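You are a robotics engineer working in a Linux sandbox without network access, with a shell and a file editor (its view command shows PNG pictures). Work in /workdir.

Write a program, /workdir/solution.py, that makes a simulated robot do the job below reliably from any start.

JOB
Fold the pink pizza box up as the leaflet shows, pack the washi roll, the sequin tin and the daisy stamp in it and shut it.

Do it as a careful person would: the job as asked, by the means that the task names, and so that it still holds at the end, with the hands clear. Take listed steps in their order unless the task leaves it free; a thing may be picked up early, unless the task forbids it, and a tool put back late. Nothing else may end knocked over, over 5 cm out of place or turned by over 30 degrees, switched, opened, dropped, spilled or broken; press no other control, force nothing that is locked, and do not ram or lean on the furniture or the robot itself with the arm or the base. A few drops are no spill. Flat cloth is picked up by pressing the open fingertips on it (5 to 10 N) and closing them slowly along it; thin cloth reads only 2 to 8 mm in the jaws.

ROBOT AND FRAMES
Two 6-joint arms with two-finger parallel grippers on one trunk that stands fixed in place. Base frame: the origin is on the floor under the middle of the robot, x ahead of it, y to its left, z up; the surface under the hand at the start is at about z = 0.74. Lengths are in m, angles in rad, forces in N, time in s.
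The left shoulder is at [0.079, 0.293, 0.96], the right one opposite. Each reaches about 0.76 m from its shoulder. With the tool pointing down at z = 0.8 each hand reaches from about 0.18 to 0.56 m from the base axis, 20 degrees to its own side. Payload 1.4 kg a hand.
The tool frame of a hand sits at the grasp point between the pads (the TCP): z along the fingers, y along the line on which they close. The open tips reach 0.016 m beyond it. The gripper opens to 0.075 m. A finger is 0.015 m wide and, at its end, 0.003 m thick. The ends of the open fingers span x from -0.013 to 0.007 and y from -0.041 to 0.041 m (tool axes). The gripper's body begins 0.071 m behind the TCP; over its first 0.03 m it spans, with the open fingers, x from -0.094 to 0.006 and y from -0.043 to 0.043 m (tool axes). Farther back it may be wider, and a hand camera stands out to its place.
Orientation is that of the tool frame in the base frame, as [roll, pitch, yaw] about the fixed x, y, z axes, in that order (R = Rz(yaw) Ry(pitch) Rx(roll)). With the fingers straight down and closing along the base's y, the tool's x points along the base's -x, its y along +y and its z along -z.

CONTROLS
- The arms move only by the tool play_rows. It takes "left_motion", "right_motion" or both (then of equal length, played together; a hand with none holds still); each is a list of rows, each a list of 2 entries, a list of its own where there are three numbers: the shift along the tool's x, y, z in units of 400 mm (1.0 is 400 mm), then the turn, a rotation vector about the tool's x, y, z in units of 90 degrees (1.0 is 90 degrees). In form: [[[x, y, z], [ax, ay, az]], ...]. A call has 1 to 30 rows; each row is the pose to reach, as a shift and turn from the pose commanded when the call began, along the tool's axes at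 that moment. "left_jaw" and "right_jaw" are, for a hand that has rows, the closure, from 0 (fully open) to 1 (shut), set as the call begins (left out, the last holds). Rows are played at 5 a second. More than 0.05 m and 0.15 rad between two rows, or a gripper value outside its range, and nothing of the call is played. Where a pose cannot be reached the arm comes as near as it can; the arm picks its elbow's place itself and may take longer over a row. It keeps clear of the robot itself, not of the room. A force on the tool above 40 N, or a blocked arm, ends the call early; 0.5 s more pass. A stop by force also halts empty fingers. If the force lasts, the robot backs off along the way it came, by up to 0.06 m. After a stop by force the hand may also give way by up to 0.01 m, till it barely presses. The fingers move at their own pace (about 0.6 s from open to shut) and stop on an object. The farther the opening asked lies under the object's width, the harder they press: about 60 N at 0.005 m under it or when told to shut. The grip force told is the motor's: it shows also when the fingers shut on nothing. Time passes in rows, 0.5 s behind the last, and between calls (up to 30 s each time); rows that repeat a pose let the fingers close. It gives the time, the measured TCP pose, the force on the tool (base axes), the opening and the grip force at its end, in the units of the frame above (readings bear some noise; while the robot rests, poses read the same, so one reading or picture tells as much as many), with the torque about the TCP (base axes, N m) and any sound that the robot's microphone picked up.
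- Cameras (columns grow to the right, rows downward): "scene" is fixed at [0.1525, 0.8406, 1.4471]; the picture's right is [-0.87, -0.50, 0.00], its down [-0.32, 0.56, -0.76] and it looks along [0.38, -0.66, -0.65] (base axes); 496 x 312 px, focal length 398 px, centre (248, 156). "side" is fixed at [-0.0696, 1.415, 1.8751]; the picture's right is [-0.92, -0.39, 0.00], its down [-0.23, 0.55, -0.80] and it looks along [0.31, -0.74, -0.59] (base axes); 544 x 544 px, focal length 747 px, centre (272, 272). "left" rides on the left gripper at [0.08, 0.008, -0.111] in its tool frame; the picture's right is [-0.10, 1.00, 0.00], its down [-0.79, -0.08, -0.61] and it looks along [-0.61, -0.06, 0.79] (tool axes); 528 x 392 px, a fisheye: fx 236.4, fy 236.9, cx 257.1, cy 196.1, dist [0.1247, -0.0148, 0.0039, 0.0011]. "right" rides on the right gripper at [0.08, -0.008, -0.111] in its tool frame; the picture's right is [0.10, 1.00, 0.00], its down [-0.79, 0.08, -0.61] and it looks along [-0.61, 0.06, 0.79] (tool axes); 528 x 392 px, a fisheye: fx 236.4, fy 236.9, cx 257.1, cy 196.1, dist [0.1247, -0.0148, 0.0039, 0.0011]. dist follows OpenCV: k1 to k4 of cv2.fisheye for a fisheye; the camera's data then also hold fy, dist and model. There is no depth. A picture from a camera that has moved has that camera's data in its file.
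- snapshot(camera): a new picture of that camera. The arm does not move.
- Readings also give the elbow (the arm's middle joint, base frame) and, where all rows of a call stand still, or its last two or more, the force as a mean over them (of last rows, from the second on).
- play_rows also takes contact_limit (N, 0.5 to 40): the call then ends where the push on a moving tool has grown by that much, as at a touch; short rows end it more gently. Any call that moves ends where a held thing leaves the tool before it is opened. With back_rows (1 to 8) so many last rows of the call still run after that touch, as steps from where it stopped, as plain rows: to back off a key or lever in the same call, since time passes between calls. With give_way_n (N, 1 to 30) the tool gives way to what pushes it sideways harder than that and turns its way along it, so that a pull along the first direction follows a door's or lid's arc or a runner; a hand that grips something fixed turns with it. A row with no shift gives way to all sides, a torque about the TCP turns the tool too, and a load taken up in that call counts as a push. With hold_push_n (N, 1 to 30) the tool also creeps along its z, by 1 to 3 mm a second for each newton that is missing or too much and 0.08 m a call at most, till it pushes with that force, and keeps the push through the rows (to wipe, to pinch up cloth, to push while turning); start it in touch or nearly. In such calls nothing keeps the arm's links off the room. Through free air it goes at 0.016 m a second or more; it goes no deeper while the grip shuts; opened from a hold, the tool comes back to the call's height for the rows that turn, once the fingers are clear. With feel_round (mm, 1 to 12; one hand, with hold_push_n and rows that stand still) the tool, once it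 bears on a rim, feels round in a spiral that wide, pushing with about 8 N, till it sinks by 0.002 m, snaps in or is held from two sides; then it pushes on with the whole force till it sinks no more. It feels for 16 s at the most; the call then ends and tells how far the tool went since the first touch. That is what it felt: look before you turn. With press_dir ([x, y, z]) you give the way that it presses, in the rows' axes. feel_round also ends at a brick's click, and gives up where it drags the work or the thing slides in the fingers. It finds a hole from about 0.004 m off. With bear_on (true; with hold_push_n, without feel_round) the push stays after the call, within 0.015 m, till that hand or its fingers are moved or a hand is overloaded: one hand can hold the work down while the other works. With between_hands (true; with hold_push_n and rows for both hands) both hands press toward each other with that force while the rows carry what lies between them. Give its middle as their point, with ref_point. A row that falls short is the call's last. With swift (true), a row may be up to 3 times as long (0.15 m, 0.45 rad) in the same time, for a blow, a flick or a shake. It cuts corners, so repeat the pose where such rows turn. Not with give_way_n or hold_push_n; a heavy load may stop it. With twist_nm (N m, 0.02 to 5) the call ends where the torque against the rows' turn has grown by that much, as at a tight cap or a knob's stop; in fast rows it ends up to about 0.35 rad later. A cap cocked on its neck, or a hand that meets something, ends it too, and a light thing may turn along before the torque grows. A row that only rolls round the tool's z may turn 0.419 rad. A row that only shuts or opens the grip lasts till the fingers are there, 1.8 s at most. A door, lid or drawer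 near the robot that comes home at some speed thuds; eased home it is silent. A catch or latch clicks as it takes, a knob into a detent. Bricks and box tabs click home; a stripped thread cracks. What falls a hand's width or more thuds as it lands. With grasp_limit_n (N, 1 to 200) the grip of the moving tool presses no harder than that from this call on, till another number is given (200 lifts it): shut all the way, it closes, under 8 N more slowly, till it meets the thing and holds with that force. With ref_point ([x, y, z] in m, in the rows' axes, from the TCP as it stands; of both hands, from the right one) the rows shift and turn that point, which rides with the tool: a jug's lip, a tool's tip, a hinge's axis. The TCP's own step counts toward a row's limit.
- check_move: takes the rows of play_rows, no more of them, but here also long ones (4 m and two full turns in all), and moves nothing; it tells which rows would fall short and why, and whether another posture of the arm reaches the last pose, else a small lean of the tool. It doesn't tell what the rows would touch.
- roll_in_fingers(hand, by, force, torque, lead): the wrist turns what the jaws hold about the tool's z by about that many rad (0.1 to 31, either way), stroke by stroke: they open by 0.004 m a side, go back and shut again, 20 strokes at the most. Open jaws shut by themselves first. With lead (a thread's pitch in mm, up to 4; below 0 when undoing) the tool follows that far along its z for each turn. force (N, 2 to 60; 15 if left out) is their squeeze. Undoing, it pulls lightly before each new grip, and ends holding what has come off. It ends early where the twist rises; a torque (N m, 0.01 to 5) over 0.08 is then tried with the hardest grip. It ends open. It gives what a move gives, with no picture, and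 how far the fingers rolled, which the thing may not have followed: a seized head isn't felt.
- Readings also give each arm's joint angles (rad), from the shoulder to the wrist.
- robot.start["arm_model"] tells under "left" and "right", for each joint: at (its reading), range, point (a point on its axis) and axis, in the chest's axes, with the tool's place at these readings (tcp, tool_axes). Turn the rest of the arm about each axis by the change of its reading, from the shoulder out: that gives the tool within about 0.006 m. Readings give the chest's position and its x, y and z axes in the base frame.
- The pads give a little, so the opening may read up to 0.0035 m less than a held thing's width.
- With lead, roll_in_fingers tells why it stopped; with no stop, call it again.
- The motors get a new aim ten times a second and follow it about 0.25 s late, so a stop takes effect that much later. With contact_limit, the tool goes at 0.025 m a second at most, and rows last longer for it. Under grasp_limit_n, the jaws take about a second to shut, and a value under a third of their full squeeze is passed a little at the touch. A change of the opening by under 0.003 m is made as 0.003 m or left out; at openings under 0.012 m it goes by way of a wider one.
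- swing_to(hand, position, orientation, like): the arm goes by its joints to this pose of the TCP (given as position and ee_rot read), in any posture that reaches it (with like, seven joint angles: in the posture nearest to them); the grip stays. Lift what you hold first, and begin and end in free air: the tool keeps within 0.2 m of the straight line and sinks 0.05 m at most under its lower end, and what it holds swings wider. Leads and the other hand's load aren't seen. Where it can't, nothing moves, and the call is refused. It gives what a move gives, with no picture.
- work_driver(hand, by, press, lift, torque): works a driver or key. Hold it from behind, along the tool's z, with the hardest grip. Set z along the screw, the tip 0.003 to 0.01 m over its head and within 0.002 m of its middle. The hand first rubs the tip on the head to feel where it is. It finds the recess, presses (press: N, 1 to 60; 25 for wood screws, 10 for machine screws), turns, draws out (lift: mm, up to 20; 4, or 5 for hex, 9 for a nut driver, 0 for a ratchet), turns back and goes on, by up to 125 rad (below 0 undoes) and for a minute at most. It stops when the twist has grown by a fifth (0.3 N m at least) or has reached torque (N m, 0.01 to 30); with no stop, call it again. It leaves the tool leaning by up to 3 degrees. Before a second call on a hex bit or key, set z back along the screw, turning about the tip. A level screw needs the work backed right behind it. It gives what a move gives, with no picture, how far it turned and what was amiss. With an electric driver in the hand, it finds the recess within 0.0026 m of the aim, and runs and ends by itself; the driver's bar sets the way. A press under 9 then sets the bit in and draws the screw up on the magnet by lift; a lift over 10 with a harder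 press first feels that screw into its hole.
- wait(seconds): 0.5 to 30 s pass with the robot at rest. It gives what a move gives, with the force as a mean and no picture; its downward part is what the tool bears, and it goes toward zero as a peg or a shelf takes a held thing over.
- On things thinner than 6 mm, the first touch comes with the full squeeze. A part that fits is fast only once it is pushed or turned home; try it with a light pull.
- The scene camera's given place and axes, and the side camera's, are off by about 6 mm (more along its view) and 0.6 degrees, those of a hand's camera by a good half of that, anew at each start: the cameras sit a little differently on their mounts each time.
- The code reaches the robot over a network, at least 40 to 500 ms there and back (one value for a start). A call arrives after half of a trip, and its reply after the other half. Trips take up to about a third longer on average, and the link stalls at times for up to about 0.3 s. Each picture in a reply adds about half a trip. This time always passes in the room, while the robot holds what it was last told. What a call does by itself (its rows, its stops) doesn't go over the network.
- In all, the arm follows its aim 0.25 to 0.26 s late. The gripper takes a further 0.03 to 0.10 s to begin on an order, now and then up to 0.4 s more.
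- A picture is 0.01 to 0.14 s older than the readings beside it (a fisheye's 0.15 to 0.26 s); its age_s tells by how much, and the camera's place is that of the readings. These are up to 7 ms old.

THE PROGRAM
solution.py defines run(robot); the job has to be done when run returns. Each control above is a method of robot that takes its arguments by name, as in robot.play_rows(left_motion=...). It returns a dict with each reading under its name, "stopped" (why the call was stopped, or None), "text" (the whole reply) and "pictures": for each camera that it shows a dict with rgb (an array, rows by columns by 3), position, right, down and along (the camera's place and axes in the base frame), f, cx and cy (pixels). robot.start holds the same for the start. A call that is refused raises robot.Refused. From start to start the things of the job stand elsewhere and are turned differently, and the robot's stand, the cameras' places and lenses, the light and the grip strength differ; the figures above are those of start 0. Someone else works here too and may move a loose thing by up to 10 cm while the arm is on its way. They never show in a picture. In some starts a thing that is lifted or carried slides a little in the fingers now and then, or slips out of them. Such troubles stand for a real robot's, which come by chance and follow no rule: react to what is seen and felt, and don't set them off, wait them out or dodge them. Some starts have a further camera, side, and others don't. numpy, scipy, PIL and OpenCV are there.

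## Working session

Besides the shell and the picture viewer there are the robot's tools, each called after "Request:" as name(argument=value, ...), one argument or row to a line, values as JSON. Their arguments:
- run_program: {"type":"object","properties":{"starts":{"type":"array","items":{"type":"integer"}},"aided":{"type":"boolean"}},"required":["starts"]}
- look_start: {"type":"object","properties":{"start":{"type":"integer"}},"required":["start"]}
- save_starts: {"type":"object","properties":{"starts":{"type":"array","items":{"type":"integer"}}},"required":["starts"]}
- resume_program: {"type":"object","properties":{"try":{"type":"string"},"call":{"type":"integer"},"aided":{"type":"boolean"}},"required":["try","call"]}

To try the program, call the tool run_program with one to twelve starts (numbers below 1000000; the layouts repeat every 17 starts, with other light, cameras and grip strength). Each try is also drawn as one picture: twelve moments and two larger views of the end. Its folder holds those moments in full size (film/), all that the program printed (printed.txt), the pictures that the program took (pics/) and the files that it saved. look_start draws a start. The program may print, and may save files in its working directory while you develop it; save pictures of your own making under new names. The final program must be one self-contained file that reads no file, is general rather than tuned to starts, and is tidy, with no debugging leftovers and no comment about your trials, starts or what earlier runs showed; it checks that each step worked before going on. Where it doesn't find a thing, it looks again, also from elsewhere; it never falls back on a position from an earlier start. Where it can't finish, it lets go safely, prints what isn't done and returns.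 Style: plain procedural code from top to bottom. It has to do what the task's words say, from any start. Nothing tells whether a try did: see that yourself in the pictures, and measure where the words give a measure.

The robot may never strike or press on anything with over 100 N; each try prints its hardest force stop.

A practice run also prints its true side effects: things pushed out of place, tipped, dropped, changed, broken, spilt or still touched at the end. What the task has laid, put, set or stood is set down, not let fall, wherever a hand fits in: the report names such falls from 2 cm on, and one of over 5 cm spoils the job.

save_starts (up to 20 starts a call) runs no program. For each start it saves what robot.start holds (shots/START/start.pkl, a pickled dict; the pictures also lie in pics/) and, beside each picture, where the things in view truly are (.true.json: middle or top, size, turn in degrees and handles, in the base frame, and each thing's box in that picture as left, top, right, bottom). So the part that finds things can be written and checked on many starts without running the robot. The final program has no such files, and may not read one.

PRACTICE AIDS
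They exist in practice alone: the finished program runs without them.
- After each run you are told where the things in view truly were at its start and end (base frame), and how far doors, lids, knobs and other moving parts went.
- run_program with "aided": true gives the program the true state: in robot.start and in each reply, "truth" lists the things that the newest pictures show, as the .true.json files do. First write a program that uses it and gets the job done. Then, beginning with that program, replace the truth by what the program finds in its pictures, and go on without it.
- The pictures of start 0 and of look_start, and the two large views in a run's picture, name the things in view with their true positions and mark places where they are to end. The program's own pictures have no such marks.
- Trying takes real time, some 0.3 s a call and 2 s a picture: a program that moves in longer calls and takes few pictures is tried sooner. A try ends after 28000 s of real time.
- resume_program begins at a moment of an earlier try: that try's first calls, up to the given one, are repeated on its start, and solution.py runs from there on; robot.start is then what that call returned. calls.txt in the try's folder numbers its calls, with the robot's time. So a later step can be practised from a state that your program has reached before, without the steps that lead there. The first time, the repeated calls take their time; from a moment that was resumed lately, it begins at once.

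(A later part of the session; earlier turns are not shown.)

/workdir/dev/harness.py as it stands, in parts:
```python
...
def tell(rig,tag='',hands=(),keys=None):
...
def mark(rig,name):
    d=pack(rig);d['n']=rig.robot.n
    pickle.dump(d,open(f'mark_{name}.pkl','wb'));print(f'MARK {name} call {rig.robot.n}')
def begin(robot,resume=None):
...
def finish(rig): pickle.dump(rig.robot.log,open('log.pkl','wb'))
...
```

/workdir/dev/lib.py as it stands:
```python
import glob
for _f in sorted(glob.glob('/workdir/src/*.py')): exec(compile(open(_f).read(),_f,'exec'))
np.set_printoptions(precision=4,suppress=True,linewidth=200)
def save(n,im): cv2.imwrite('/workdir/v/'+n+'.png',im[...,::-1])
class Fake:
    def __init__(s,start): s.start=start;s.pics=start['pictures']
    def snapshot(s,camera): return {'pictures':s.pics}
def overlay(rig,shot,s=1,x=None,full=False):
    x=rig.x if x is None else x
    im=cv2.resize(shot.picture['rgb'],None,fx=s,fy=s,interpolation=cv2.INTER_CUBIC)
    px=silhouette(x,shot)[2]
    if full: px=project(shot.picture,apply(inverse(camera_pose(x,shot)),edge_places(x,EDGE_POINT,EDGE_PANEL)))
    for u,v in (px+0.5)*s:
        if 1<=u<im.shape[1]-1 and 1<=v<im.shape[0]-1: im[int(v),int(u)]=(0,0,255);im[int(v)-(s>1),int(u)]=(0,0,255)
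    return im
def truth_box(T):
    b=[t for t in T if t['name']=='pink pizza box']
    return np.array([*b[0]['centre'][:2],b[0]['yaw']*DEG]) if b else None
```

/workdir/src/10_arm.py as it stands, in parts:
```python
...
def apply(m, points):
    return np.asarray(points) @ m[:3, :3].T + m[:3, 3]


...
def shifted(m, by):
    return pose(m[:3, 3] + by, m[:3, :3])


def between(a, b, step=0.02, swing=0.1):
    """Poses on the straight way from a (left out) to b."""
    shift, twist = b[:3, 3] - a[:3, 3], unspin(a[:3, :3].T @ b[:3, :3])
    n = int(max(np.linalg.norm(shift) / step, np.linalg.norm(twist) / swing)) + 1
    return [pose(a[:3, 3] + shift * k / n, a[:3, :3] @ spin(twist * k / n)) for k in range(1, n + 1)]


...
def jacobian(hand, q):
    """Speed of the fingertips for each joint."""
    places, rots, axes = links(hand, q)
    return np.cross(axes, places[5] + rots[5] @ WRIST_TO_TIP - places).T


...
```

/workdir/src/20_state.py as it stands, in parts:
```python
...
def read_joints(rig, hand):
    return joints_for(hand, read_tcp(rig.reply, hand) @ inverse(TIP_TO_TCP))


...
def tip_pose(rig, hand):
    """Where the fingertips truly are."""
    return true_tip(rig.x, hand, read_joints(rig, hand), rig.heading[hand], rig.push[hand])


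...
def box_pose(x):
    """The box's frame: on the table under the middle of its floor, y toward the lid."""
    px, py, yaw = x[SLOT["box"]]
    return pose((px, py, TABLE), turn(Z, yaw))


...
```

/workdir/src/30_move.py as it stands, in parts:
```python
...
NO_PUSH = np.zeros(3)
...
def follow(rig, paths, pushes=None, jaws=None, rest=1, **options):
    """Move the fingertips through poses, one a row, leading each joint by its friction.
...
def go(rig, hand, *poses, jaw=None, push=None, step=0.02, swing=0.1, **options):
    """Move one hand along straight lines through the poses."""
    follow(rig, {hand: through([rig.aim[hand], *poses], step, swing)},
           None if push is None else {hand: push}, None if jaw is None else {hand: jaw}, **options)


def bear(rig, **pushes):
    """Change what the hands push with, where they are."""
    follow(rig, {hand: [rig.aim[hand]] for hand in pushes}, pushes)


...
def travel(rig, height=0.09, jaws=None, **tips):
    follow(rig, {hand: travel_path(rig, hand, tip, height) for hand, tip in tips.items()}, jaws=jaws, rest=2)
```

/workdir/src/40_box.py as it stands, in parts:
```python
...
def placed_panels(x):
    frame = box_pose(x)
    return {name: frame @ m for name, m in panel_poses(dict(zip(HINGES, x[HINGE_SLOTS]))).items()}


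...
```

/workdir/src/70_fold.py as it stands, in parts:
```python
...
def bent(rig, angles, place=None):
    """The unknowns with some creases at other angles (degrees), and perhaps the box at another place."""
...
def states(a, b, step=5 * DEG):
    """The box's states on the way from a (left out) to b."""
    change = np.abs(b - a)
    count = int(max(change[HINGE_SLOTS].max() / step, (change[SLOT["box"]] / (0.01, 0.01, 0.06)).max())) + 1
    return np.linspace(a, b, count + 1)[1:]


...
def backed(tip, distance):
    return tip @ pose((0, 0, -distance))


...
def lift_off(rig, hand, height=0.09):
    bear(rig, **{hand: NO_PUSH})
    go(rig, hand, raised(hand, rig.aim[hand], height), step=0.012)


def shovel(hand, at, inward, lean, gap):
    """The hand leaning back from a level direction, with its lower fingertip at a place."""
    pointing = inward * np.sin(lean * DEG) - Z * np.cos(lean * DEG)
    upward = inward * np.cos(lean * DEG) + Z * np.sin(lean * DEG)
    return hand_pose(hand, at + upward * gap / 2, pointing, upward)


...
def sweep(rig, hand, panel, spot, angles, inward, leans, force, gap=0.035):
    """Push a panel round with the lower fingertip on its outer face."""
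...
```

Request:
resume_program(
  try="050_start14",
  call=328,
  aided=true,
)

```text
start 14: the program ran to its end; ended at 984 s after 47 calls; force stops 0; side effects: swap box lid is still touched; picture: runs/060_start14/film.png
truly, at the start (base frame, m): pink pizza box middle [0.46, 0.279, 0.741], turned -160.0 degrees; washi roll middle [0.593, -0.082, 0.752], turned 99.0 degrees; pink pizza box inside top [0.461, 0.277, 0.743], turned -160.0 degrees; sequin tin middle [0.518, -0.07, 0.752], turned 111.0 degrees; daisy stamp middle [0.45, -0.101, 0.753], turned 91.0 degrees; pink pizza box right back ear middle [0.398, 0.157, 0.741], turned to 0.0 degrees (shut 90.0, open 0.0); pink pizza box right side middle [0.366, 0.244, 0.741], turned to -0.0 degrees (shut 90.0, open 0.0); goods tray middle [0.52, -0.082, 0.746], turned 99.0 degrees; pink pizza box right lid wing middle [0.439, 0.075, 0.741], turned to 0.0 degrees (shut 90.0, open 0.0); pink pizza box right front ear middle [0.333, 0.333, 0.741], turned to -0.0 degrees (shut 90.0, open 0.0); pink pizza box back wall middle [0.492, 0.191, 0.741], turned to -0.0 degrees (shut 90.0, open 0.0); pink pizza box lid flap middle [0.551, 0.03, 0.741], turned to 0.0 degrees (shut 90.0, open 0.0); pink pizza box lid middle [0.522, 0.108, 0.741], turned to 0.0 degrees (shut 90.0, open 0.0); pink pizza box front wall middle [0.428, 0.366, 0.741], turned to -0.0 degrees (shut 90.0, open 0.0); pink pizza box wall top middle [0.419, 0.392, 0.741], turned to -0.0 degrees (shut 90.0, open 0.0); pink pizza box inner wall middle [0.41, 0.417, 0.741], turned to 0.0 degrees (shut 90.0, open 0.0)
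truly, at the end (base frame, m): pink pizza box middle [0.426, 0.148, 0.741], turned -6.0 degrees; washi roll middle [0.593, -0.082, 0.752], turned 99.0 degrees; pink pizza box inside top [0.426, 0.15, 0.743], turned -6.0 degrees; sequin tin middle [0.518, -0.07, 0.752], turned 111.0 degrees; daisy stamp middle [0.45, -0.101, 0.753], turned 91.0 degrees; pink pizza box lid flap middle [0.422, 0.116, 0.883], turned to 21.2 degrees (shut 90.0, open 0.0); pink pizza box wall top middle [0.418, 0.083, 0.79], turned to 85.4 degrees (shut 90.0, open 0.0); pink pizza box lid middle [0.429, 0.18, 0.832], turned to 59.1 degrees (shut 90.0, open 0.0); pink pizza box front wall middle [0.418, 0.08, 0.766], turned to 89.4 degrees (shut 90.0, open 0.0); pink pizza box inner wall middle [0.419, 0.087, 0.766], turned to 93.7 degrees (shut 90.0, open 0.0); pink pizza box right lid wing middle [0.499, 0.158, 0.821], turned to 89.7 degrees (shut 90.0, open 0.0); pink pizza box left lid wing middle [0.356, 0.174, 0.821], turned to 88.9 degrees (shut 90.0, open 0.0); pink pizza box right side middle [0.502, 0.14, 0.766], turned to 89.0 degrees (shut 90.0, open 0.0); pink pizza box right back ear middle [0.483, 0.209, 0.766], turned to 88.6 degrees (shut 90.0, open 0.0); pink pizza box back wall middle [0.434, 0.222, 0.765], turned to 78.1 degrees (shut 90.0, open 0.0); pink pizza box left side middle [0.349, 0.157, 0.766], turned to 89.0 degrees (shut 90.0, open 0.0)
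truly, parts that move: pink pizza box right back ear turns from 90 (shut) to 0 (open) degrees: 0 at the start, 0 to 90.1 on the way, 88.6 at the end; pink pizza box right side turns from 90 (shut) to 0 (open) degrees: -0 at the start, -0 to 89.1 on the way, 89 at the end; pink pizza box right lid wing turns from 90 (shut) to 0 (open) degrees: 0 at the start, 0 to 89.8 on the way, 89.7 at the end; pink pizza box right front ear turns from 90 (shut) to 0 (open) degrees: -0 at the start, -0 to 89.6 on the way, 89.6 at the end; pink pizza box back wall turns from 90 (shut) to 0 (open) degrees: -0 at the start, -0 to 90.5 on the way, 78.1 at the end; pink pizza box lid flap turns from 90 (shut) to 0 (open) degrees: 0 at the start, -1.3 to 92.9 on the way, 21.2 at the end; pink pizza box lid turns from 90 (shut) to 0 (open) degrees: 0 at the start, -0.2 to 87.9 on the way, 59.1 at the end; pink pizza box front wall turns from 90 (shut) to 0 (open) degrees: -0 at the start, -0 to 90.5 on the way, 89.4 at the end
gap 0.002 58.4
[337 872s] waited Ls=89 Rs=89 lid=1 Lw=89 Rw=90 flap=93 box 449,208,10 tilt 10 est+1+2+0
[341 880s] free Ls=89 Rs=89 lid=1 Lw=89 flap=54 box 428,182,8 tilt 1 est+2-2+0
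0.592797783933518 42.34006511754857
[349 894s] looked Ls=89 Rs=89 lid=0 Lw=89 Rw=90 flap=54 box 420,172,8 est+1+1-1
MARK flap call 349
[356 916s] 90 Ls=89 Rs=89 bw=88 lid=6 Lw=89 Rw=90 flap=54 box 420,172,8 est+1+1-1
[357 918s] lid19 Ls=89 Rs=89 bw=90 lid=22 Lw=89 Rw=90 flap=54 box 420,172,8 est+1+1-1
[358 920s] lid35 Ls=89 Rs=89 bw=90 lid=38 Lw=89 Rw=90 flap=54 box 420,172,7 est+1+1-0
[359 922s] lid52 Ls=89 Rs=89 bw=90 lid=55 Lw=89 Rw=90 flap=54 box 420,172,7 est+1+1-0
[363 928s] up Ls=89 Rs=89 bw=90 lid=66 Lw=89 Rw=90 flap=53 box 420,170,7 est+1+3-0 |l at 22,-15,91.0 err 2.1,-4.1,-0.7 F [-4  1  1]
MARK lid63 call 363
[365 933s] tucked Ls=89 Rs=89 bw=90 lid=68 Lw=89 Rw=90 flap=83 box 423,179,-1 est-2-6+8 |l at 24,-12,87.7 err 3.8,-0.4,-3.9 F [-4  3  3] |r at -28,-59,56.6 err -8.4,-6.3,-17.4 F [-6 -7 -1]
[366 935s] lowered Ls=89 Rs=89 bw=90 lid=71 Lw=89 Rw=90 flap=79 box 424,180,-2 est-3-7+9 |l at 23,-13,84.5 err 3.5,5.2,9.0 F [ 1  5 12] |r at -30,-59,52.7 err -10.4,-4.2,-3.3 F [-2 -5  4]
[367 938s] away Ls=89 Rs=89 bw=90 lid=84 Lw=89 Rw=90 flap=43 box 424,183,-3 est-3-10+10
[368 939s] shut Ls=89 Rs=89 bw=90 lid=86 Lw=89 Rw=90 flap=24 box 424,169,-4 est-3+4+11
[370 949s] waited Ls=89 Rs=89 bw=90 lid=88 Lw=89 Rw=90 flap=6 box 425,169,-4 est-4+4+11
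[372 953s] off Ls=89 Rs=89 bw=79 lid=59 Lw=89 Rw=90 flap=21 box 426,149,-6 est-5+24+13
[373 984s] later Ls=89 Rs=89 bw=78 lid=59 Lw=89 Rw=90 flap=21 box 426,148,-6 est-5+25+13
```

```bash
cd /workdir; cat > solution.py <<'E'
import sys; sys.path.insert(0,'/workdir/dev')
from harness import *
def run(robot):
    rig=begin(robot,('060_start14','lid63'))
    try: shut(rig)
    finally: finish(rig)
K=['bw','lid','Lw','Rw','flap']
def shut(rig):
    T=lambda t,h=('left','right'):tell(rig,t,h,K);robot=rig.robot
    B=box_pose(rig.x);inward=-B[:3,1]
    S=lambda y,z,lean=50:shovel('right',apply(B,(-.0,y*MM,z*MM)),-inward,lean,0)
    rig.x=bent(rig,{'lid':66,'flap':54})
    F=lambda x:shovel('right',apply(placed_panels(x)['flap'],(0,.276,-.0014)),-inward,50,0)
    L=lambda x:shovel('left',apply(placed_panels(x)['lid'],(.02,.208,-.0014)),inward,32,0)
    go(rig,'right',S(-110,105),shifted(F(rig.x),.015*Z+.008*inward),F(rig.x),step=.006);T('on')
    xs=states(rig.x,bent(rig,{'flap':100}),4*DEG)
    follow(rig,{'right':[F(x) for x in xs],'left':[rig.aim['left']]*len(xs)},{'right':-3*inward-.5*Z,'left':-1.3*Z+2*inward});rig.x=xs[-1];T('tucked')
    xs=states(rig.x,bent(rig,{'lid':74}),2*DEG)
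    follow(rig,{'right':[F(x) for x in xs],'left':[L(x) for x in xs]},{'left':-2.5*Z+2*inward});rig.x=xs[-1];T('lowered')
    follow(rig,{'right':[S(*p) for p in np.linspace((-60,56),(-100,75),8)],'left':[rig.aim['left']]*8},{'right':NO_PUSH,'left':-3*Z});T('away')
    sweep(rig,'left','lid',(20,215),{'lid':90},inward,(32,25),4,0);T('shut')
    bear(rig,left=-8*Z);robot.wait(seconds=8);T('waited')
    lift_off(rig,'left',.13);T('off');robot.wait(seconds=30);T('later')
    robot.snapshot(camera='right');robot.snapshot(camera='scene')
E
```

```text
(no output)
```

Request:
resume_program(
  try="060_start14",
  call=363,
  aided=true,
)

```text
start 14: the program ran to its end; ended at 987 s after 12 calls; force stops 0; side effects: swap box flap is still touched; picture: runs/061_start14/film.png
truly, at the start (base frame, m): pink pizza box middle [0.46, 0.279, 0.741], turned -160.0 degrees; washi roll middle [0.593, -0.082, 0.752], turned 99.0 degrees; pink pizza box inside top [0.461, 0.277, 0.743], turned -160.0 degrees; sequin tin middle [0.518, -0.07, 0.752], turned 111.0 degrees; daisy stamp middle [0.45, -0.101, 0.753], turned 91.0 degrees; pink pizza box right back ear middle [0.398, 0.157, 0.741], turned to 0.0 degrees (shut 90.0, open 0.0); pink pizza box right side middle [0.366, 0.244, 0.741], turned to -0.0 degrees (shut 90.0, open 0.0); goods tray middle [0.52, -0.082, 0.746], turned 99.0 degrees; pink pizza box right lid wing middle [0.439, 0.075, 0.741], turned to 0.0 degrees (shut 90.0, open 0.0); pink pizza box right front ear middle [0.333, 0.333, 0.741], turned to -0.0 degrees (shut 90.0, open 0.0); pink pizza box back wall middle [0.492, 0.191, 0.741], turned to -0.0 degrees (shut 90.0, open 0.0); pink pizza box lid flap middle [0.551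, 0.03, 0.741], turned to 0.0 degrees (shut 90.0, open 0.0); pink pizza box lid middle [0.522, 0.108, 0.741], turned to 0.0 degrees (shut 90.0, open 0.0); pink pizza box front wall middle [0.428, 0.366, 0.741], turned to -0.0 degrees (shut 90.0, open 0.0); pink pizza box wall top middle [0.419, 0.392, 0.741], turned to -0.0 degrees (shut 90.0, open 0.0); pink pizza box inner wall middle [0.41, 0.417, 0.741], turned to 0.0 degrees (shut 90.0, open 0.0)
truly, at the end (base frame, m): pink pizza box middle [0.424, 0.178, 0.741], turned 2.0 degrees; washi roll middle [0.593, -0.082, 0.752], turned 99.0 degrees; pink pizza box inside top [0.424, 0.18, 0.743], turned 2.0 degrees; sequin tin middle [0.518, -0.07, 0.752], turned 111.0 degrees; daisy stamp middle [0.45, -0.101, 0.753], turned 91.0 degrees; pink pizza box lid flap middle [0.426, 0.132, 0.87], turned to 21.1 degrees (shut 90.0, open 0.0); pink pizza box wall top middle [0.426, 0.112, 0.79], turned to 85.4 degrees (shut 90.0, open 0.0); pink pizza box front wall middle [0.426, 0.109, 0.766], turned to 89.4 degrees (shut 90.0, open 0.0); pink pizza box inner wall middle [0.426, 0.116, 0.766], turned to 93.7 degrees (shut 90.0, open 0.0); pink pizza box lid middle [0.424, 0.203, 0.827], turned to 61.7 degrees (shut 90.0, open 0.0); pink pizza box right front ear middle [0.474, 0.114, 0.766], turned to 89.6 degrees (shut 90.0, open 0.0); pink pizza box right lid wing middle [0.496, 0.192, 0.814], turned to 89.7 degrees (shut 90.0, open 0.0); pink pizza box left lid wing middle [0.352, 0.187, 0.814], turned to 88.9 degrees (shut 90.0, open 0.0); pink pizza box right side middle [0.501, 0.181, 0.766], turned to 89.0 degrees (shut 90.0, open 0.0); pink pizza box left side middle [0.347, 0.176, 0.766], turned to 89.0 degrees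 (shut 90.0, open 0.0); pink pizza box right back ear middle [0.472, 0.246, 0.766], turned to 88.9 degrees (shut 90.0, open 0.0)
truly, parts that move: pink pizza box right back ear turns from 90 (shut) to 0 (open) degrees: 0 at the start, 0 to 90 on the way, 88.9 at the end; pink pizza box right side turns from 90 (shut) to 0 (open) degrees: -0 at the start, -0 to 89.1 on the way, 89 at the end; pink pizza box right lid wing turns from 90 (shut) to 0 (open) degrees: 0 at the start, 0 to 89.8 on the way, 89.7 at the end; pink pizza box right front ear turns from 90 (shut) to 0 (open) degrees: -0 at the start, -0 to 90.4 on the way, 89.6 at the end; pink pizza box back wall turns from 90 (shut) to 0 (open) degrees: -0 at the start, -0 to 42.9 on the way, 42.5 at the end; pink pizza box lid flap turns from 90 (shut) to 0 (open) degrees: 0 at the start, -1.3 to 92.9 on the way, 21.1 at the end; pink pizza box lid turns from 90 (shut) to 0 (open) degrees: 0 at the start, -0.2 to 87.8 on the way, 61.7 at the end; pink pizza box front wall turns from 90 (shut) to 0 (open) degrees: -0 at the start, -0 to 90.5 on the way, 89.4 at the end
[364 932s] on lid=68 Lw=89 Rw=90 flap=55 box 420,171,7 est+1+2-0 |l at 22,-14,88.7 err 2.3,-3.1,-2.9 F [-4  0  2] |r at -2,-77,85.9 err -1.9,-2.1,-1.8 F [-6 -3  2]
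[365 936s] tucked lid=74 Lw=89 Rw=90 flap=62 box 419,196,4 est+2-23+3 |l at 23,-15,87.5 err 3.1,-3.7,-4.1 F [-3  3  2] |r at -5,-50,72.7 err -4.8,6.7,0.1 F [-7 -3  1]
[366 937s] lowered lid=82 Lw=89 Rw=90 flap=54 box 418,197,4 est+3-24+3 |l at 20,-21,70.7 err 0.5,-3.3,-4.8 F [1 0 3] |r at -4,-51,56.5 err -3.5,8.5,1.7 F [1 0 2]
[367 940s] away lid=84 Lw=89 Rw=90 flap=48 box 418,197,4 est+3-24+3 |l at 20,-20,67.4 err 0.4,-2.1,-8.2 F [ 0 -1  3] |r at 0,-101,71.8 err 0.3,-1.4,-3.2 F [ 5  2 -2]
[368 942s] shut lid=88 Lw=89 Rw=90 flap=8 box 421,191,4 est+0-18+3 |l at 22,-28,57.9 err 2.4,0.6,7.3 F [-4  3  9] |r at 0,-102,71.9 err 0.2,-1.6,-3.1 F [ 7  2 -3]
[370 952s] waited lid=88 Lw=89 Rw=90 flap=5 box 421,191,4 est+0-18+3 |l at 22,-29,58.0 err 2.0,-0.1,7.5 F [-2  3 13] |r at 0,-102,72.0 err 0.2,-1.6,-3.0 F [ 6  2 -2]
[372 955s] off lid=63 Lw=89 Rw=90 flap=21 box 424,178,2 est-3-5+5 |l at 21,-29,128.4 err 1.0,-0.3,-1.6 F [ 0  0 -2] |r at -0,-102,72.6 err -0.4,-2.3,-2.4 F [ 4  3 -2]
[373 986s] later lid=62 Lw=89 Rw=90 flap=21 box 424,178,2 est-3-5+5 |l at 21,-29,128.4 err 1.0,-0.3,-1.6 F [ 0  0 -2] |r at -0,-102,72.6 err -0.4,-2.3,-2.4 F [ 4  3 -2]
```

```bash
cd /workdir; python3 - <<'E'
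s=open('solution.py').read()
a=s.index("    go(rig,'right',S(-110,105)");b=s.index("    bear(rig,left=-8*Z)")
s=s[:a]+'''    go(rig,'right',S(-110,105),shifted(F(rig.x),.015*Z+.008*inward),F(rig.x),step=.006);bear(rig,right=-.8*Z);T('on')
    H=lambda y,z,lean=40:shovel('left',apply(B,(0,y*MM,z*MM)),inward,lean,0)
    go(rig,'left',shifted(rig.aim['left'],.012*Z),H(64,70),H(62,53),step=.008,push=NO_PUSH);bear(rig,left=-7*Z+1*inward);T('backstop')
    for flap,f in ((75,2),(90,3),(100,3.5)):
        xs=states(rig.x,bent(rig,{'flap':flap}),4*DEG)
        follow(rig,{'right':[F(x) for x in xs],'left':[rig.aim['left']]*len(xs)},{'right':-f*inward-.3*Z,'left':-7*Z+f*inward});rig.x=xs[-1];T('tucked')
    mark(rig,'tucked')
    xs=states(rig.x,bent(rig,{'lid':76}),2*DEG)
    follow(rig,{'right':[F(x) for x in xs]},{'right':-3.5*inward-1*Z});rig.x=xs[-1];T('lowered')
    go(rig,'left',H(64,75),shifted(L(rig.x),.012*Z),L(rig.x),step=.008,push=NO_PUSH);bear(rig,left=-1.5*Z);T('left on')
    follow(rig,{'right':[S(*p) for p in np.linspace((-60,56),(-100,75),8)],'left':[rig.aim['left']]*8},{'right':NO_PUSH,'left':-2*Z});T('away')
    sweep(rig,'left','lid',(20,215),{'lid':90},inward,(32,25),4,0);T('shut')
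'''+s[b:]
open('solution.py','w').write(s)
E
```

```text
(no output)
```

Request:
resume_program(
  try="060_start14",
  call=363,
  aided=true,
)

```text
start 14: the program ran to its end; ended at 1001 s after 19 calls; force stops 0; side effects: swap box lid is still touched; picture: runs/062_start14/film.png
truly, at the start (base frame, m): pink pizza box middle [0.46, 0.279, 0.741], turned -160.0 degrees; washi roll middle [0.593, -0.082, 0.752], turned 99.0 degrees; pink pizza box inside top [0.461, 0.277, 0.743], turned -160.0 degrees; sequin tin middle [0.518, -0.07, 0.752], turned 111.0 degrees; daisy stamp middle [0.45, -0.101, 0.753], turned 91.0 degrees; pink pizza box right back ear middle [0.398, 0.157, 0.741], turned to 0.0 degrees (shut 90.0, open 0.0); pink pizza box right side middle [0.366, 0.244, 0.741], turned to -0.0 degrees (shut 90.0, open 0.0); goods tray middle [0.52, -0.082, 0.746], turned 99.0 degrees; pink pizza box right lid wing middle [0.439, 0.075, 0.741], turned to 0.0 degrees (shut 90.0, open 0.0); pink pizza box right front ear middle [0.333, 0.333, 0.741], turned to -0.0 degrees (shut 90.0, open 0.0); pink pizza box back wall middle [0.492, 0.191, 0.741], turned to -0.0 degrees (shut 90.0, open 0.0); pink pizza box lid flap middle [0.551, 0.03, 0.741], turned to 0.0 degrees (shut 90.0, open 0.0); pink pizza box lid middle [0.522, 0.108, 0.741], turned to 0.0 degrees (shut 90.0, open 0.0); pink pizza box front wall middle [0.428, 0.366, 0.741], turned to -0.0 degrees (shut 90.0, open 0.0); pink pizza box wall top middle [0.419, 0.392, 0.741], turned to -0.0 degrees (shut 90.0, open 0.0); pink pizza box inner wall middle [0.41, 0.417, 0.741], turned to 0.0 degrees (shut 90.0, open 0.0)
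truly, at the end (base frame, m): pink pizza box middle [0.429, 0.122, 0.741], turned 6.0 degrees; washi roll middle [0.593, -0.082, 0.752], turned 99.0 degrees; sequin tin middle [0.518, -0.07, 0.752], turned 111.0 degrees; daisy stamp middle [0.45, -0.101, 0.753], turned 91.0 degrees; pink pizza box lid flap middle [0.436, 0.05, 0.801], turned to 41.8 degrees (shut 90.0, open 0.0); pink pizza box wall top middle [0.436, 0.057, 0.79], turned to 85.4 degrees (shut 90.0, open 0.0); pink pizza box front wall middle [0.436, 0.053, 0.766], turned to 89.4 degrees (shut 90.0, open 0.0); pink pizza box lid middle [0.428, 0.129, 0.8], turned to 80.8 degrees (shut 90.0, open 0.0); pink pizza box left lid wing middle [0.357, 0.115, 0.783], turned to 88.9 degrees (shut 90.0, open 0.0); pink pizza box left side middle [0.352, 0.114, 0.766], turned to 89.0 degrees (shut 90.0, open 0.0); pink pizza box right side middle [0.505, 0.13, 0.766], turned to 89.0 degrees (shut 90.0, open 0.0); pink pizza box back wall middle [0.421, 0.191, 0.766], turned to 89.4 degrees (shut 90.0, open 0.0); pink pizza box left back ear middle [0.372, 0.183, 0.766], turned to 89.5 degrees (shut 90.0, open 0.0); goods tray middle [0.52, -0.082, 0.746], turned 99.0 degrees
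truly, parts that move: pink pizza box right back ear turns from 90 (shut) to 0 (open) degrees: 0 at the start, 0 to 90.1 on the way, 89.5 at the end; pink pizza box right side turns from 90 (shut) to 0 (open) degrees: -0 at the start, -0 to 89.1 on the way, 89 at the end; pink pizza box right lid wing turns from 90 (shut) to 0 (open) degrees: 0 at the start, 0 to 89.7 on the way, 89.7 at the end; pink pizza box right front ear turns from 90 (shut) to 0 (open) degrees: -0 at the start, -0 to -0 on the way, -0 at the end; pink pizza box back wall turns from 90 (shut) to 0 (open) degrees: -0 at the start, -0 to 90.6 on the way, 89.4 at the end; pink pizza box lid flap turns from 90 (shut) to 0 (open) degrees: 0 at the start, 0 to 58.8 on the way, 41.8 at the end; pink pizza box lid turns from 90 (shut) to 0 (open) degrees: 0 at the start, 0 to 86.3 on the way, 80.8 at the end; pink pizza box front wall turns from 90 (shut) to 0 (open) degrees: -0 at the start, -0 to 89.4 on the way, 89.4 at the end
[365 933s] on bw=90 lid=68 Lw=89 Rw=90 flap=56 box 420,172,8 est+1+1-1 |l at 22,-14,88.2 err 2.4,-2.8,-3.5 F [-3  1  0] |r at -1,-77,85.2 err -1.4,-1.5,-2.5 F [-5 -3  2]
[367 939s] backstop bw=90 lid=81 Lw=89 Rw=90 flap=54 box 420,171,8 est+1+2-1 |l at -2,59,55.9 err -2.2,-3.5,2.9 F [-2  2 10] |r at -1,-77,83.4 err -0.7,-1.4,-4.3 F [-4 -2  2]
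[368 941s] tucked bw=90 lid=83 Lw=89 Rw=90 flap=53 box 420,170,8 est+1+3-1 |l at -2,58,55.5 err -2.3,-3.8,2.5 F [ 0  3 10] |r at -3,-64,77.4 err -2.9,4.8,-1.6 F [-6 -3  1]
[369 942s] tucked bw=91 lid=83 Lw=89 Rw=90 flap=52 box 421,169,8 est+0+4-1 |l at -2,57,55.4 err -2.4,-5.1,2.4 F [-1  3  9] |r at -4,-53,75.1 err -3.8,8.6,0.6 F [-6 -4  2]
[370 944s] tucked bw=91 lid=83 Lw=89 Rw=90 flap=52 box 421,169,8 est+0+4-1 |l at -2,57,55.3 err -2.3,-5.3,2.3 F [-1  4 10] |r at -2,-46,76.1 err -2.0,11.1,3.5 F [-5 -2  1]
MARK tucked call 370
[371 946s] lowered bw=90 lid=85 Lw=89 Rw=90 flap=38 box 421,168,8 est+0+5-1 |l at -2,56,55.1 err -2.2,-5.6,2.1 F [-1  4 10] |r at -3,-47,62.6 err -2.7,12.4,12.3 F [0 0 5]
[373 952s] left on bw=90 lid=85 Lw=89 Rw=90 flap=37 box 421,168,8 est+0+5-1 |l at 19,-18,66.8 err -0.5,1.1,-5.7 F [1 1 1] |r at -3,-47,62.4 err -2.6,12.6,12.1 F [0 0 4]
[374 954s] away bw=90 lid=81 Lw=89 Rw=90 flap=43 box 427,133,7 est-6+40-0 |l at 18,-16,64.0 err -2.1,2.3,-8.5 F [-1  0  1] |r at 1,-99,75.2 err 0.8,0.7,0.2 F [ 7  3 -1]
[375 956s] shut bw=90 lid=85 Lw=89 Rw=90 flap=37 box 428,123,6 est-7+50+1 |l at 19,-28,57.5 err -1.3,0.7,6.9 F [-5  3  9] |r at -2,-101,73.1 err -1.9,-1.1,-1.9 F [ 6  2 -1]
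[377 966s] waited bw=90 lid=86 Lw=89 Rw=90 flap=27 box 429,123,6 est-8+50+1 |l at 19,-28,57.6 err -1.4,0.3,7.0 F [-5  3 12] |r at -2,-101,73.2 err -2.2,-1.2,-1.8 F [ 6  2 -2]
[379 970s] off bw=90 lid=81 Lw=89 Rw=90 flap=42 box 429,122,6 est-8+51+1 |l at 20,-29,128.5 err -0.5,-0.7,-1.5 F [-1  1 -3] |r at -2,-102,73.9 err -2.5,-1.7,-1.1 F [5 2 0]
[380 1000s] later bw=89 lid=81 Lw=89 Rw=90 flap=42 box 429,122,6 est-8+51+1 |l at 20,-29,128.5 err -0.5,-0.7,-1.5 F [-1  1 -3] |r at -2,-102,73.9 err -2.5,-1.7,-1.1 F [5 2 0]
```

```bash
cd /workdir; cat > solution.py <<'E'
import sys; sys.path.insert(0,'/workdir/dev')
from harness import *
def run(robot):
    rig=begin(robot,('060_start14','flap'))
    try: shut(rig)
    finally: finish(rig)
K=['bw','lid','Lw','Rw','flap']
def shut(rig):
    T=lambda t,h=('left','right'):tell(rig,t,h,K);robot=rig.robot
    B=box_pose(rig.x);inward=-B[:3,1]
    S=lambda y,z,lean=50,x=-20:shovel('right',apply(B,(x*MM,y*MM,z*MM)),-inward,lean,0)
    travel(rig,.09,jaws={'right':1},right=S(-62,62))
    go(rig,'right',S(-62,51),step=.003);bear(rig,right=-6*Z);bear(rig,right=-12*Z-3*inward)
    U=lambda x,a,lean=50:shovel('left',apply(placed_panels(x)['lid'],(0,.117+a*MM,-.0014)),inward,lean,-.075)
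    rig.x=bent(rig,{'back wall':42,'flap':54})
    t=U(rig.x,100)
    travel(rig,.2,jaws={'left':0},left=shifted(t,-inward*.06));go(rig,'left',t,step=.008);T('behind')
    for ang,a0,a1,f in (({'back wall':90},100,85,.7),({'lid':52},85,60,1.8)):
        xs=states(rig.x,bent(rig,ang),4*DEG)
        follow(rig,{'left':[U(x,a) for x,a in zip(xs,np.linspace(a0,a1,len(xs)))]},{'left':[f*placed_panels(x)['lid'][:3,2] for x in xs]});rig.x=xs[-1];T('swept')
    bear(rig,right=-5*Z);bear(rig,right=NO_PUSH)
    F=lambda x,lean=45:shovel('right',apply(placed_panels(x)['flap'],(0,.271,-.0014)),-inward,lean,0)
    go(rig,'right',S(-75,58),S(-110,80),S(-95,135),shifted(F(rig.x),.012*Z),step=.012);T('over')
    mark(rig,'over')
    go(rig,'right',F(rig.x),step=.004);T('on')
    base=rig.push['left']
    for ang,f in (({'flap':70},1.3),({'flap':85,'lid':54},2.5),({'flap':102,'lid':56},3.6),({'lid':66},3.6),({'lid':78},3.6)):
        xs=states(rig.x,bent(rig,ang),3*DEG);n=placed_panels(xs[-1])['flap'][:3,2]
        follow(rig,{'right':[F(x) for x in xs],'left':[rig.aim['left']]*len(xs)},{'right':f*n,'left':inward*max(f*-n@inward,1)-1*Z});rig.x=xs[-1];T('tuck')
    follow(rig,{'right':[S(*p,x=0) for p in np.linspace((-64,56),(-85,75),6)],'left':[rig.aim['left']]*6},{'right':NO_PUSH,'left':.7*inward-Z});T('away')
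    go(rig,'right',S(-80,95,x=0),S(-40,90,35,0),step=.012);T('above')
    go(rig,'right',S(-45,51,35,0),step=.004,push=-3*Z);T('shut')
    bear(rig,right=-8*Z);go(rig,'left',backed(rig.aim['left'],.06),push=NO_PUSH);robot.wait(seconds=8);T('waited')
    lift_off(rig,'right',.2);T('off');robot.wait(seconds=30);T('later')
    robot.snapshot(camera='right');robot.snapshot(camera='scene')
E
```

```text
(no output)
```

Request:
resume_program(
  try="060_start14",
  call=349,
  aided=true,
)

```text
start 14: the program ran to its end; ended at 991 s after 28 calls; force stops 0; side effects: swap box lid is still touched; picture: runs/063_start14/film.png
truly, at the start (base frame, m): pink pizza box middle [0.46, 0.279, 0.741], turned -160.0 degrees; washi roll middle [0.593, -0.082, 0.752], turned 99.0 degrees; pink pizza box inside top [0.461, 0.277, 0.743], turned -160.0 degrees; sequin tin middle [0.518, -0.07, 0.752], turned 111.0 degrees; daisy stamp middle [0.45, -0.101, 0.753], turned 91.0 degrees; pink pizza box right back ear middle [0.398, 0.157, 0.741], turned to 0.0 degrees (shut 90.0, open 0.0); pink pizza box right side middle [0.366, 0.244, 0.741], turned to -0.0 degrees (shut 90.0, open 0.0); goods tray middle [0.52, -0.082, 0.746], turned 99.0 degrees; pink pizza box right lid wing middle [0.439, 0.075, 0.741], turned to 0.0 degrees (shut 90.0, open 0.0); pink pizza box right front ear middle [0.333, 0.333, 0.741], turned to -0.0 degrees (shut 90.0, open 0.0); pink pizza box back wall middle [0.492, 0.191, 0.741], turned to -0.0 degrees (shut 90.0, open 0.0); pink pizza box lid flap middle [0.551, 0.03, 0.741], turned to 0.0 degrees (shut 90.0, open 0.0); pink pizza box lid middle [0.522, 0.108, 0.741], turned to 0.0 degrees (shut 90.0, open 0.0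); pink pizza box front wall middle [0.428, 0.366, 0.741], turned to -0.0 degrees (shut 90.0, open 0.0); pink pizza box wall top middle [0.419, 0.392, 0.741], turned to -0.0 degrees (shut 90.0, open 0.0); pink pizza box inner wall middle [0.41, 0.417, 0.741], turned to 0.0 degrees (shut 90.0, open 0.0)
truly, at the end (base frame, m): pink pizza box middle [0.42, 0.155, 0.741], turned 8.0 degrees; washi roll middle [0.593, -0.082, 0.752], turned 99.0 degrees; pink pizza box inside top [0.419, 0.157, 0.743], turned 8.0 degrees; sequin tin middle [0.518, -0.07, 0.752], turned 111.0 degrees; daisy stamp middle [0.45, -0.101, 0.753], turned 91.0 degrees; pink pizza box lid middle [0.408, 0.239, 0.847], turned to 37.5 degrees (shut 90.0, open 0.0); pink pizza box right lid wing middle [0.482, 0.231, 0.847], turned to 89.7 degrees (shut 90.0, open 0.0); pink pizza box lid flap middle [0.412, 0.213, 0.917], turned to 62.7 degrees (shut 90.0, open 0.0); pink pizza box back wall middle [0.409, 0.236, 0.762], turned to 59.9 degrees (shut 90.0, open 0.0); pink pizza box left lid wing middle [0.339, 0.211, 0.847], turned to 88.9 degrees (shut 90.0, open 0.0); pink pizza box wall top middle [0.428, 0.09, 0.79], turned to 85.6 degrees (shut 90.0, open 0.0); pink pizza box right back ear middle [0.46, 0.228, 0.766], turned to 87.1 degrees (shut 90.0, open 0.0); pink pizza box left back ear middle [0.361, 0.214, 0.766], turned to 87.8 degrees (shut 90.0, open 0.0); pink pizza box inner wall middle [0.428, 0.093, 0.766], turned to 93.5 degrees (shut 90.0, open 0.0); pink pizza box front wall middle [0.429, 0.086, 0.766], turned to 89.4 degrees (shut 90.0, open 0.0); pink pizza box right front ear middle [0.476, 0.096, 0.766], turned to 89.6 degrees (shut 90.0, open 0.0)
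truly, parts that move: pink pizza box right back ear turns from 90 (shut) to 0 (open) degrees: 0 at the start, 0 to 94 on the way, 87.1 at the end; pink pizza box right side turns from 90 (shut) to 0 (open) degrees: -0 at the start, -0 to 89.1 on the way, 89 at the end; pink pizza box right lid wing turns from 90 (shut) to 0 (open) degrees: 0 at the start, 0 to 89.8 on the way, 89.7 at the end; pink pizza box right front ear turns from 90 (shut) to 0 (open) degrees: -0 at the start, -0 to 90.4 on the way, 89.6 at the end; pink pizza box back wall turns from 90 (shut) to 0 (open) degrees: -0 at the start, -0 to 90.7 on the way, 59.9 at the end; pink pizza box lid flap turns from 90 (shut) to 0 (open) degrees: 0 at the start, -1.3 to 116.2 on the way, 62.7 at the end; pink pizza box lid turns from 90 (shut) to 0 (open) degrees: 0 at the start, -0.2 to 64.4 on the way, 37.5 at the end; pink pizza box front wall turns from 90 (shut) to 0 (open) degrees: -0 at the start, -0 to 90.5 on the way, 89.4 at the end
3,105.1 err -1.9,-1.6,-0.2 F [ 4  3 -1] |r at -21,-59,52.2 err -0.6,2.5,1.2 F [-2 -2 14]
[357 918s] swept bw=91 lid=38 Lw=89 Rw=90 box 420,173,7 est+1-0-0 |l at 1,48,80.2 err 1.2,1.4,21.8 F [ 0  9 14] |r at -20,-59,52.0 err -0.4,2.6,1.0 F [ 0 -3 15]
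[360 925s] over bw=90 lid=43 Lw=89 Rw=90 flap=78 box 419,153,8 est+2+20-1 |l at -3,39,61.4 err -2.7,-7.9,3.1 F [-2  2  4] |r at -2,-61,133.9 err -1.6,-4.2,-1.0 F [-8 -4  1]
MARK over call 360
[361 926s] on bw=88 lid=49 Lw=89 Rw=90 flap=84 box 420,153,8 est+1+20-1 |l at -2,40,59.8 err -2.4,-6.9,1.4 F [-1  1  2] |r at -1,-61,125.7 err -1.4,-4.1,2.8 F [ 1 -2  3]
[362 929s] tuck bw=84 lid=59 Lw=89 Rw=90 flap=86 box 419,157,8 est+2+16-1 |l at -2,42,57.5 err -2.0,-5.2,-0.9 F [0 2 2] |r at -1,-60,112.5 err -1.2,-6.1,-3.8 F [-1 -3  3]
[363 931s] tuck bw=83 lid=64 Lw=89 Rw=90 flap=93 box 419,162,8 est+2+11-1 |l at -2,42,56.7 err -1.8,-4.9,-1.7 F [0 2 3] |r at -1,-57,101.6 err -1.2,-4.7,-5.2 F [-3 -4  2]
[364 933s] tuck bw=83 lid=64 Lw=89 Rw=90 flap=116 box 419,162,8 est+2+11-1 |l at -2,42,56.0 err -1.9,-4.7,-2.4 F [1 4 2] |r at -5,-50,88.5 err -5.5,-2.1,-9.9 F [-6 -6  1]
[365 935s] tuck bw=83 lid=63 Lw=89 Rw=90 flap=111 box 419,161,8 est+2+12-1 |l at -2,42,56.3 err -2.0,-5.4,-2.1 F [1 3 2] |r at -2,-50,77.8 err -1.7,4.9,0.6 F [ 0 -2  1]
[366 936s] tuck bw=85 lid=59 Lw=89 Rw=90 flap=84 box 419,158,8 est+2+15-1 |l at -2,39,58.1 err -2.2,-8.0,-0.2 F [1 3 2] |r at -1,-49,57.7 err -1.1,9.0,7.0 F [ 0 -1  2]
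[367 939s] away bw=85 lid=57 Lw=89 Rw=90 flap=63 box 419,157,8 est+2+16-1 |l at -2,38,59.1 err -2.4,-9.4,0.7 F [ 1 -1  3] |r at -0,-86,72.0 err -0.1,-1.2,-3.0 F [ 6  3 -1]
[368 941s] above bw=85 lid=54 Lw=89 Rw=90 flap=107 box 420,156,8 est+1+17-1 |l at -2,39,60.7 err -2.4,-7.9,2.4 F [0 1 4] |r at 2,-51,78.3 err 1.9,-10.8,-11.7 F [-8 -7  0]
[369 944s] shut bw=82 lid=61 Lw=89 Rw=90 flap=79 box 419,157,8 est+2+16-1 |l at -3,41,58.3 err -2.5,-6.2,-0.1 F [ 0 -1  3] |r at -3,-57,34.8 err -2.5,-12.3,-16.2 F [-1  0  3]
[372 955s] waited bw=81 lid=58 Lw=89 Rw=90 flap=71 box 419,157,8 est+2+16-1 |l at 2,92,97.1 err 1.6,-1.1,0.2 F [-1 -2 -2] |r at -2,-56,32.4 err -2.2,-10.6,-18.6 F [-3 -2  7]
[374 960s] off bw=61 lid=38 Lw=89 Rw=90 flap=63 box 420,155,8 est+1+18-1 |l at 2,93,98.6 err 1.8,-0.1,1.7 F [ 0  0 -3] |r at -34,-70,139.1 err -4.3,-7.6,-14.1 F [-4 -3 -1]
[375 991s] later bw=60 lid=38 Lw=89 Rw=90 flap=63 box 420,155,8 est+1+18-1 |l at 2,93,98.6 err 1.8,-0.1,1.7 F [ 0  0 -3] |r at -34,-70,139.1 err -4.3,-7.6,-14.1 F [-4 -3 -1]
```

```bash
cd /workdir; cat >> src/30_move.py <<'E'


def insist(rig, *hands, most=6.0):
    """Push so much harder that the fingertips get to where they were sent."""
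    pushes = {}
    for hand in hands:
        speeds = jacobian(hand, read_joints(rig, hand))
        give = speeds / STIFFNESS @ speeds.T
        force = rig.push[hand] + np.linalg.solve(give + 0.001 * np.eye(3), (rig.aim[hand] - tip_pose(rig, hand))[:3, 3])
        pushes[hand] = force * min(most / (np.linalg.norm(force) + 1e-9), 1)
    bear(rig, **pushes)
E
cat > solution.py <<'E'
import sys; sys.path.insert(0,'/workdir/dev')
from harness import *
def run(robot):
    rig=begin(robot,('060_start14','lid63'))
    try: shut(rig)
    finally: finish(rig)
K=['bw','lid','flap']
def shut(rig):
    T=lambda t,h=('left','right'):tell(rig,t,h,K);robot=rig.robot
    B=box_pose(rig.x);inward=-B[:3,1]
    S=lambda y,z,lean=50:shovel('right',apply(B,(0,y*MM,z*MM)),-inward,lean,0)
    H=lambda y,z,lean=52:shovel('left',apply(B,(0,y*MM,z*MM)),inward,lean,0)
    rig.x=bent(rig,{'lid':64,'flap':54})
    F=lambda x:shovel('right',apply(placed_panels(x)['flap'],(0,.271,-.0014)),-inward,45,0)
    go(rig,'right',S(-110,105),shifted(F(rig.x),.015*Z+.008*inward),F(rig.x),step=.006);bear(rig,right=-.5*Z);T('on')
    go(rig,'left',shifted(rig.aim['left'],.025*Z),H(95,85),H(90,36),step=.012,push=NO_PUSH);T('behind')
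    go(rig,'left',H(73,36),step=.004);T('backstop')
    for p,f in (((-62,82),1.5),((-54,76),3)):
        follow(rig,{'right':between(rig.aim['right'],S(*p),.003),'left':[rig.aim['left']]},{'right':-f*inward-.3*Z,'left':f*inward});T('tucked')
    insist(rig,'left','right');T('insisted')
    mark(rig,'tucked')
    go(rig,'right',S(-54,64),step=.003);T('lowered')
    go(rig,'right',S(-55,52),step=.003);T('lowered')
    follow(rig,{'right':[S(*p) for p in np.linspace((-58,53),(-85,70),6)],'left':[rig.aim['left']]*6},{'right':NO_PUSH,'left':NO_PUSH});T('away')
    go(rig,'right',S(-80,105),S(-40,100,35),step=.012);T('above')
    go(rig,'right',S(-45,51,35),step=.004,push=-3*Z);T('shut')
    bear(rig,right=-8*Z);go(rig,'left',backed(rig.aim['left'],.06),push=NO_PUSH);robot.wait(seconds=8);T('waited')
    lift_off(rig,'right',.2);T('off',());robot.wait(seconds=30);T('later',())
    robot.snapshot(camera='right');robot.snapshot(camera='scene')
E
```

```text
(no output)
```

Request:
resume_program(
  try="060_start14",
  call=363,
  aided=true,
)

```text
start 14: the program ran to its end; ended at 1004 s after 20 calls; force stops 0; side effects: none; picture: runs/064_start14/film.png
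truly, at the start (base frame, m): pink pizza box middle [0.46, 0.279, 0.741], turned -160.0 degrees; washi roll middle [0.593, -0.082, 0.752], turned 99.0 degrees; pink pizza box inside top [0.461, 0.277, 0.743], turned -160.0 degrees; sequin tin middle [0.518, -0.07, 0.752], turned 111.0 degrees; daisy stamp middle [0.45, -0.101, 0.753], turned 91.0 degrees; pink pizza box right back ear middle [0.398, 0.157, 0.741], turned to 0.0 degrees (shut 90.0, open 0.0); pink pizza box right side middle [0.366, 0.244, 0.741], turned to -0.0 degrees (shut 90.0, open 0.0); goods tray middle [0.52, -0.082, 0.746], turned 99.0 degrees; pink pizza box right lid wing middle [0.439, 0.075, 0.741], turned to 0.0 degrees (shut 90.0, open 0.0); pink pizza box right front ear middle [0.333, 0.333, 0.741], turned to -0.0 degrees (shut 90.0, open 0.0); pink pizza box back wall middle [0.492, 0.191, 0.741], turned to -0.0 degrees (shut 90.0, open 0.0); pink pizza box lid flap middle [0.551, 0.03, 0.741], turned to 0.0 degrees (shut 90.0, open 0.0); pink pizza box lid middle [0.522, 0.108, 0.741], turned to 0.0 degrees (shut 90.0, open 0.0); pink pizza box front wall middle [0.428, 0.366, 0.741], turned to -0.0 degrees (shut 90.0, open 0.0); pink pizza box wall top middle [0.419, 0.392, 0.741], turned to -0.0 degrees (shut 90.0, open 0.0); pink pizza box inner wall middle [0.41, 0.417, 0.741], turned to 0.0 degrees (shut 90.0, open 0.0)
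truly, at the end (base frame, m): pink pizza box middle [0.424, 0.132, 0.741], turned 7.0 degrees; washi roll middle [0.593, -0.082, 0.752], turned 99.0 degrees; pink pizza box inside top [0.424, 0.134, 0.743], turned 7.0 degrees; sequin tin middle [0.518, -0.07, 0.752], turned 111.0 degrees; daisy stamp middle [0.45, -0.101, 0.753], turned 91.0 degrees; pink pizza box lid middle [0.412, 0.233, 0.843], turned to 38.2 degrees (shut 90.0, open 0.0); pink pizza box back wall middle [0.414, 0.216, 0.76], turned to 50.3 degrees (shut 90.0, open 0.0); pink pizza box wall top middle [0.432, 0.067, 0.79], turned to 85.4 degrees (shut 90.0, open 0.0); pink pizza box right lid wing middle [0.486, 0.224, 0.846], turned to 89.7 degrees (shut 90.0, open 0.0); pink pizza box left lid wing middle [0.342, 0.206, 0.846], turned to 88.9 degrees (shut 90.0, open 0.0); pink pizza box lid flap middle [0.413, 0.219, 0.918], turned to 54.3 degrees (shut 90.0, open 0.0); pink pizza box right back ear middle [0.466, 0.206, 0.766], turned to 86.2 degrees (shut 90.0, open 0.0); pink pizza box inner wall middle [0.432, 0.071, 0.766], turned to 93.7 degrees (shut 90.0, open 0.0); pink pizza box left back ear middle [0.367, 0.192, 0.766], turned to 87.8 degrees (shut 90.0, open 0.0); pink pizza box front wall middle [0.433, 0.064, 0.766], turned to 89.4 degrees (shut 90.0, open 0.0); pink pizza box left side middle [0.348, 0.123, 0.766], turned to 89.0 degrees (shut 90.0, open 0.0)
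truly, parts that move: pink pizza box right back ear turns from 90 (shut) to 0 (open) degrees: 0 at the start, 0 to 90 on the way, 86.2 at the end; pink pizza box right side turns from 90 (shut) to 0 (open) degrees: -0 at the start, -0 to 89.1 on the way, 89 at the end; pink pizza box right lid wing turns from 90 (shut) to 0 (open) degrees: 0 at the start, 0 to 89.7 on the way, 89.7 at the end; pink pizza box right front ear turns from 90 (shut) to 0 (open) degrees: -0 at the start, -0 to -0 on the way, -0 at the end; pink pizza box back wall turns from 90 (shut) to 0 (open) degrees: -0 at the start, -0 to 90.5 on the way, 50.3 at the end; pink pizza box lid flap turns from 90 (shut) to 0 (open) degrees: 0 at the start, 0 to 74.1 on the way, 54.3 at the end; pink pizza box lid turns from 90 (shut) to 0 (open) degrees: 0 at the start, 0 to 70.2 on the way, 38.2 at the end; pink pizza box front wall turns from 90 (shut) to 0 (open) degrees: -0 at the start, -0 to 89.4 on the way, 89.4 at the end
[365 933s] on bw=90 lid=68 flap=54 box 420,171,7 est+1+2-0 |l at 22,-14,88.8 err 2.3,-3.3,-2.8 F [-4  1  0] |r at -1,-71,91.7 err -0.6,-1.2,-3.4 F [-4 -2  2]
[366 938s] behind bw=90 lid=68 flap=55 box 420,172,8 est+1+1-1 |l at -2,89,34.8 err -1.9,-1.2,-1.2 F [0 1 2] |r at 0,-69,91.9 err 0.3,-0.0,-3.2 F [-2 -2  2]
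[367 940s] backstop bw=90 lid=68 flap=56 box 420,172,8 est+1+1-1 |l at -0,73,34.0 err -0.2,0.0,-2.0 F [ 3  2 -3] |r at 0,-69,91.9 err 0.3,0.1,-3.2 F [-3 -2  2]
[368 942s] tucked bw=89 lid=70 flap=74 box 420,171,8 est+1+2-1 |l at 0,72,34.7 err 0.1,-0.5,-1.3 F [ 2  4 -2] |r at -2,-65,81.7 err -1.8,-2.6,-0.3 F [-1 -2  3]
[369 944s] tucked bw=52 lid=38 flap=54 box 424,133,7 est-3+40-0 |l at -1,63,39.2 err -1.1,-9.7,3.2 F [ 4  1 -3] |r at -7,-43,77.7 err -6.5,10.7,1.7 F [-6 -3  1]
[370 945s] insisted bw=52 lid=38 flap=54 box 424,133,7 est-3+40-0 |l at -0,65,39.9 err -0.5,-8.3,3.9 F [ 3  0 -2] |r at -1,-47,76.4 err -1.1,6.8,0.4 F [-4 -2  1]
MARK tucked call 370
[371 946s] lowered bw=52 lid=38 flap=54 box 424,133,7 est-3+40-0 |l at -1,65,39.9 err -0.6,-8.3,3.9 F [ 4  1 -2] |r at -1,-48,66.0 err -1.5,6.2,2.0 F [1 0 2]
[372 948s] lowered bw=52 lid=38 flap=54 box 424,133,7 est-3+40-0 |l at -1,65,40.0 err -0.6,-8.3,4.0 F [ 3  1 -2] |r at 1,-50,54.6 err 0.8,4.6,2.6 F [1 1 1]
[373 950s] away bw=52 lid=38 flap=54 box 424,133,7 est-3+40-0 |l at -1,65,40.1 err -0.5,-8.1,4.1 F [ 3  1 -2] |r at 1,-87,67.3 err 0.5,-1.9,-2.7 F [ 6  3 -2]
[374 953s] above bw=52 lid=38 flap=54 box 424,133,7 est-3+40-0 |l at -1,65,40.0 err -1.0,-7.9,4.0 F [ 3  0 -2] |r at -2,-38,99.1 err -2.3,2.3,-0.9 F [-9 -5 -2]
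[375 956s] shut bw=52 lid=38 flap=54 box 424,133,7 est-3+40-0 |l at -1,65,40.0 err -1.0,-7.7,4.0 F [ 3  0 -1] |r at -9,-55,29.2 err -9.2,-10.4,-21.8 F [-3 -1  1]
[378 968s] waited bw=50 lid=38 flap=54 box 424,132,7 est-3+41-0 |l at 1,120,72.0 err 1.2,-0.4,-1.0 F [ 0 -1 -2] |r at -9,-61,17.7 err -9.4,-16.1,-33.3 F [-5 -2  6]
[380 973s] off bw=50 lid=38 flap=54 box 424,132,7 est-3+41-0
[381 1003s] later bw=50 lid=38 flap=54 box 424,132,7 est-3+41-0
```

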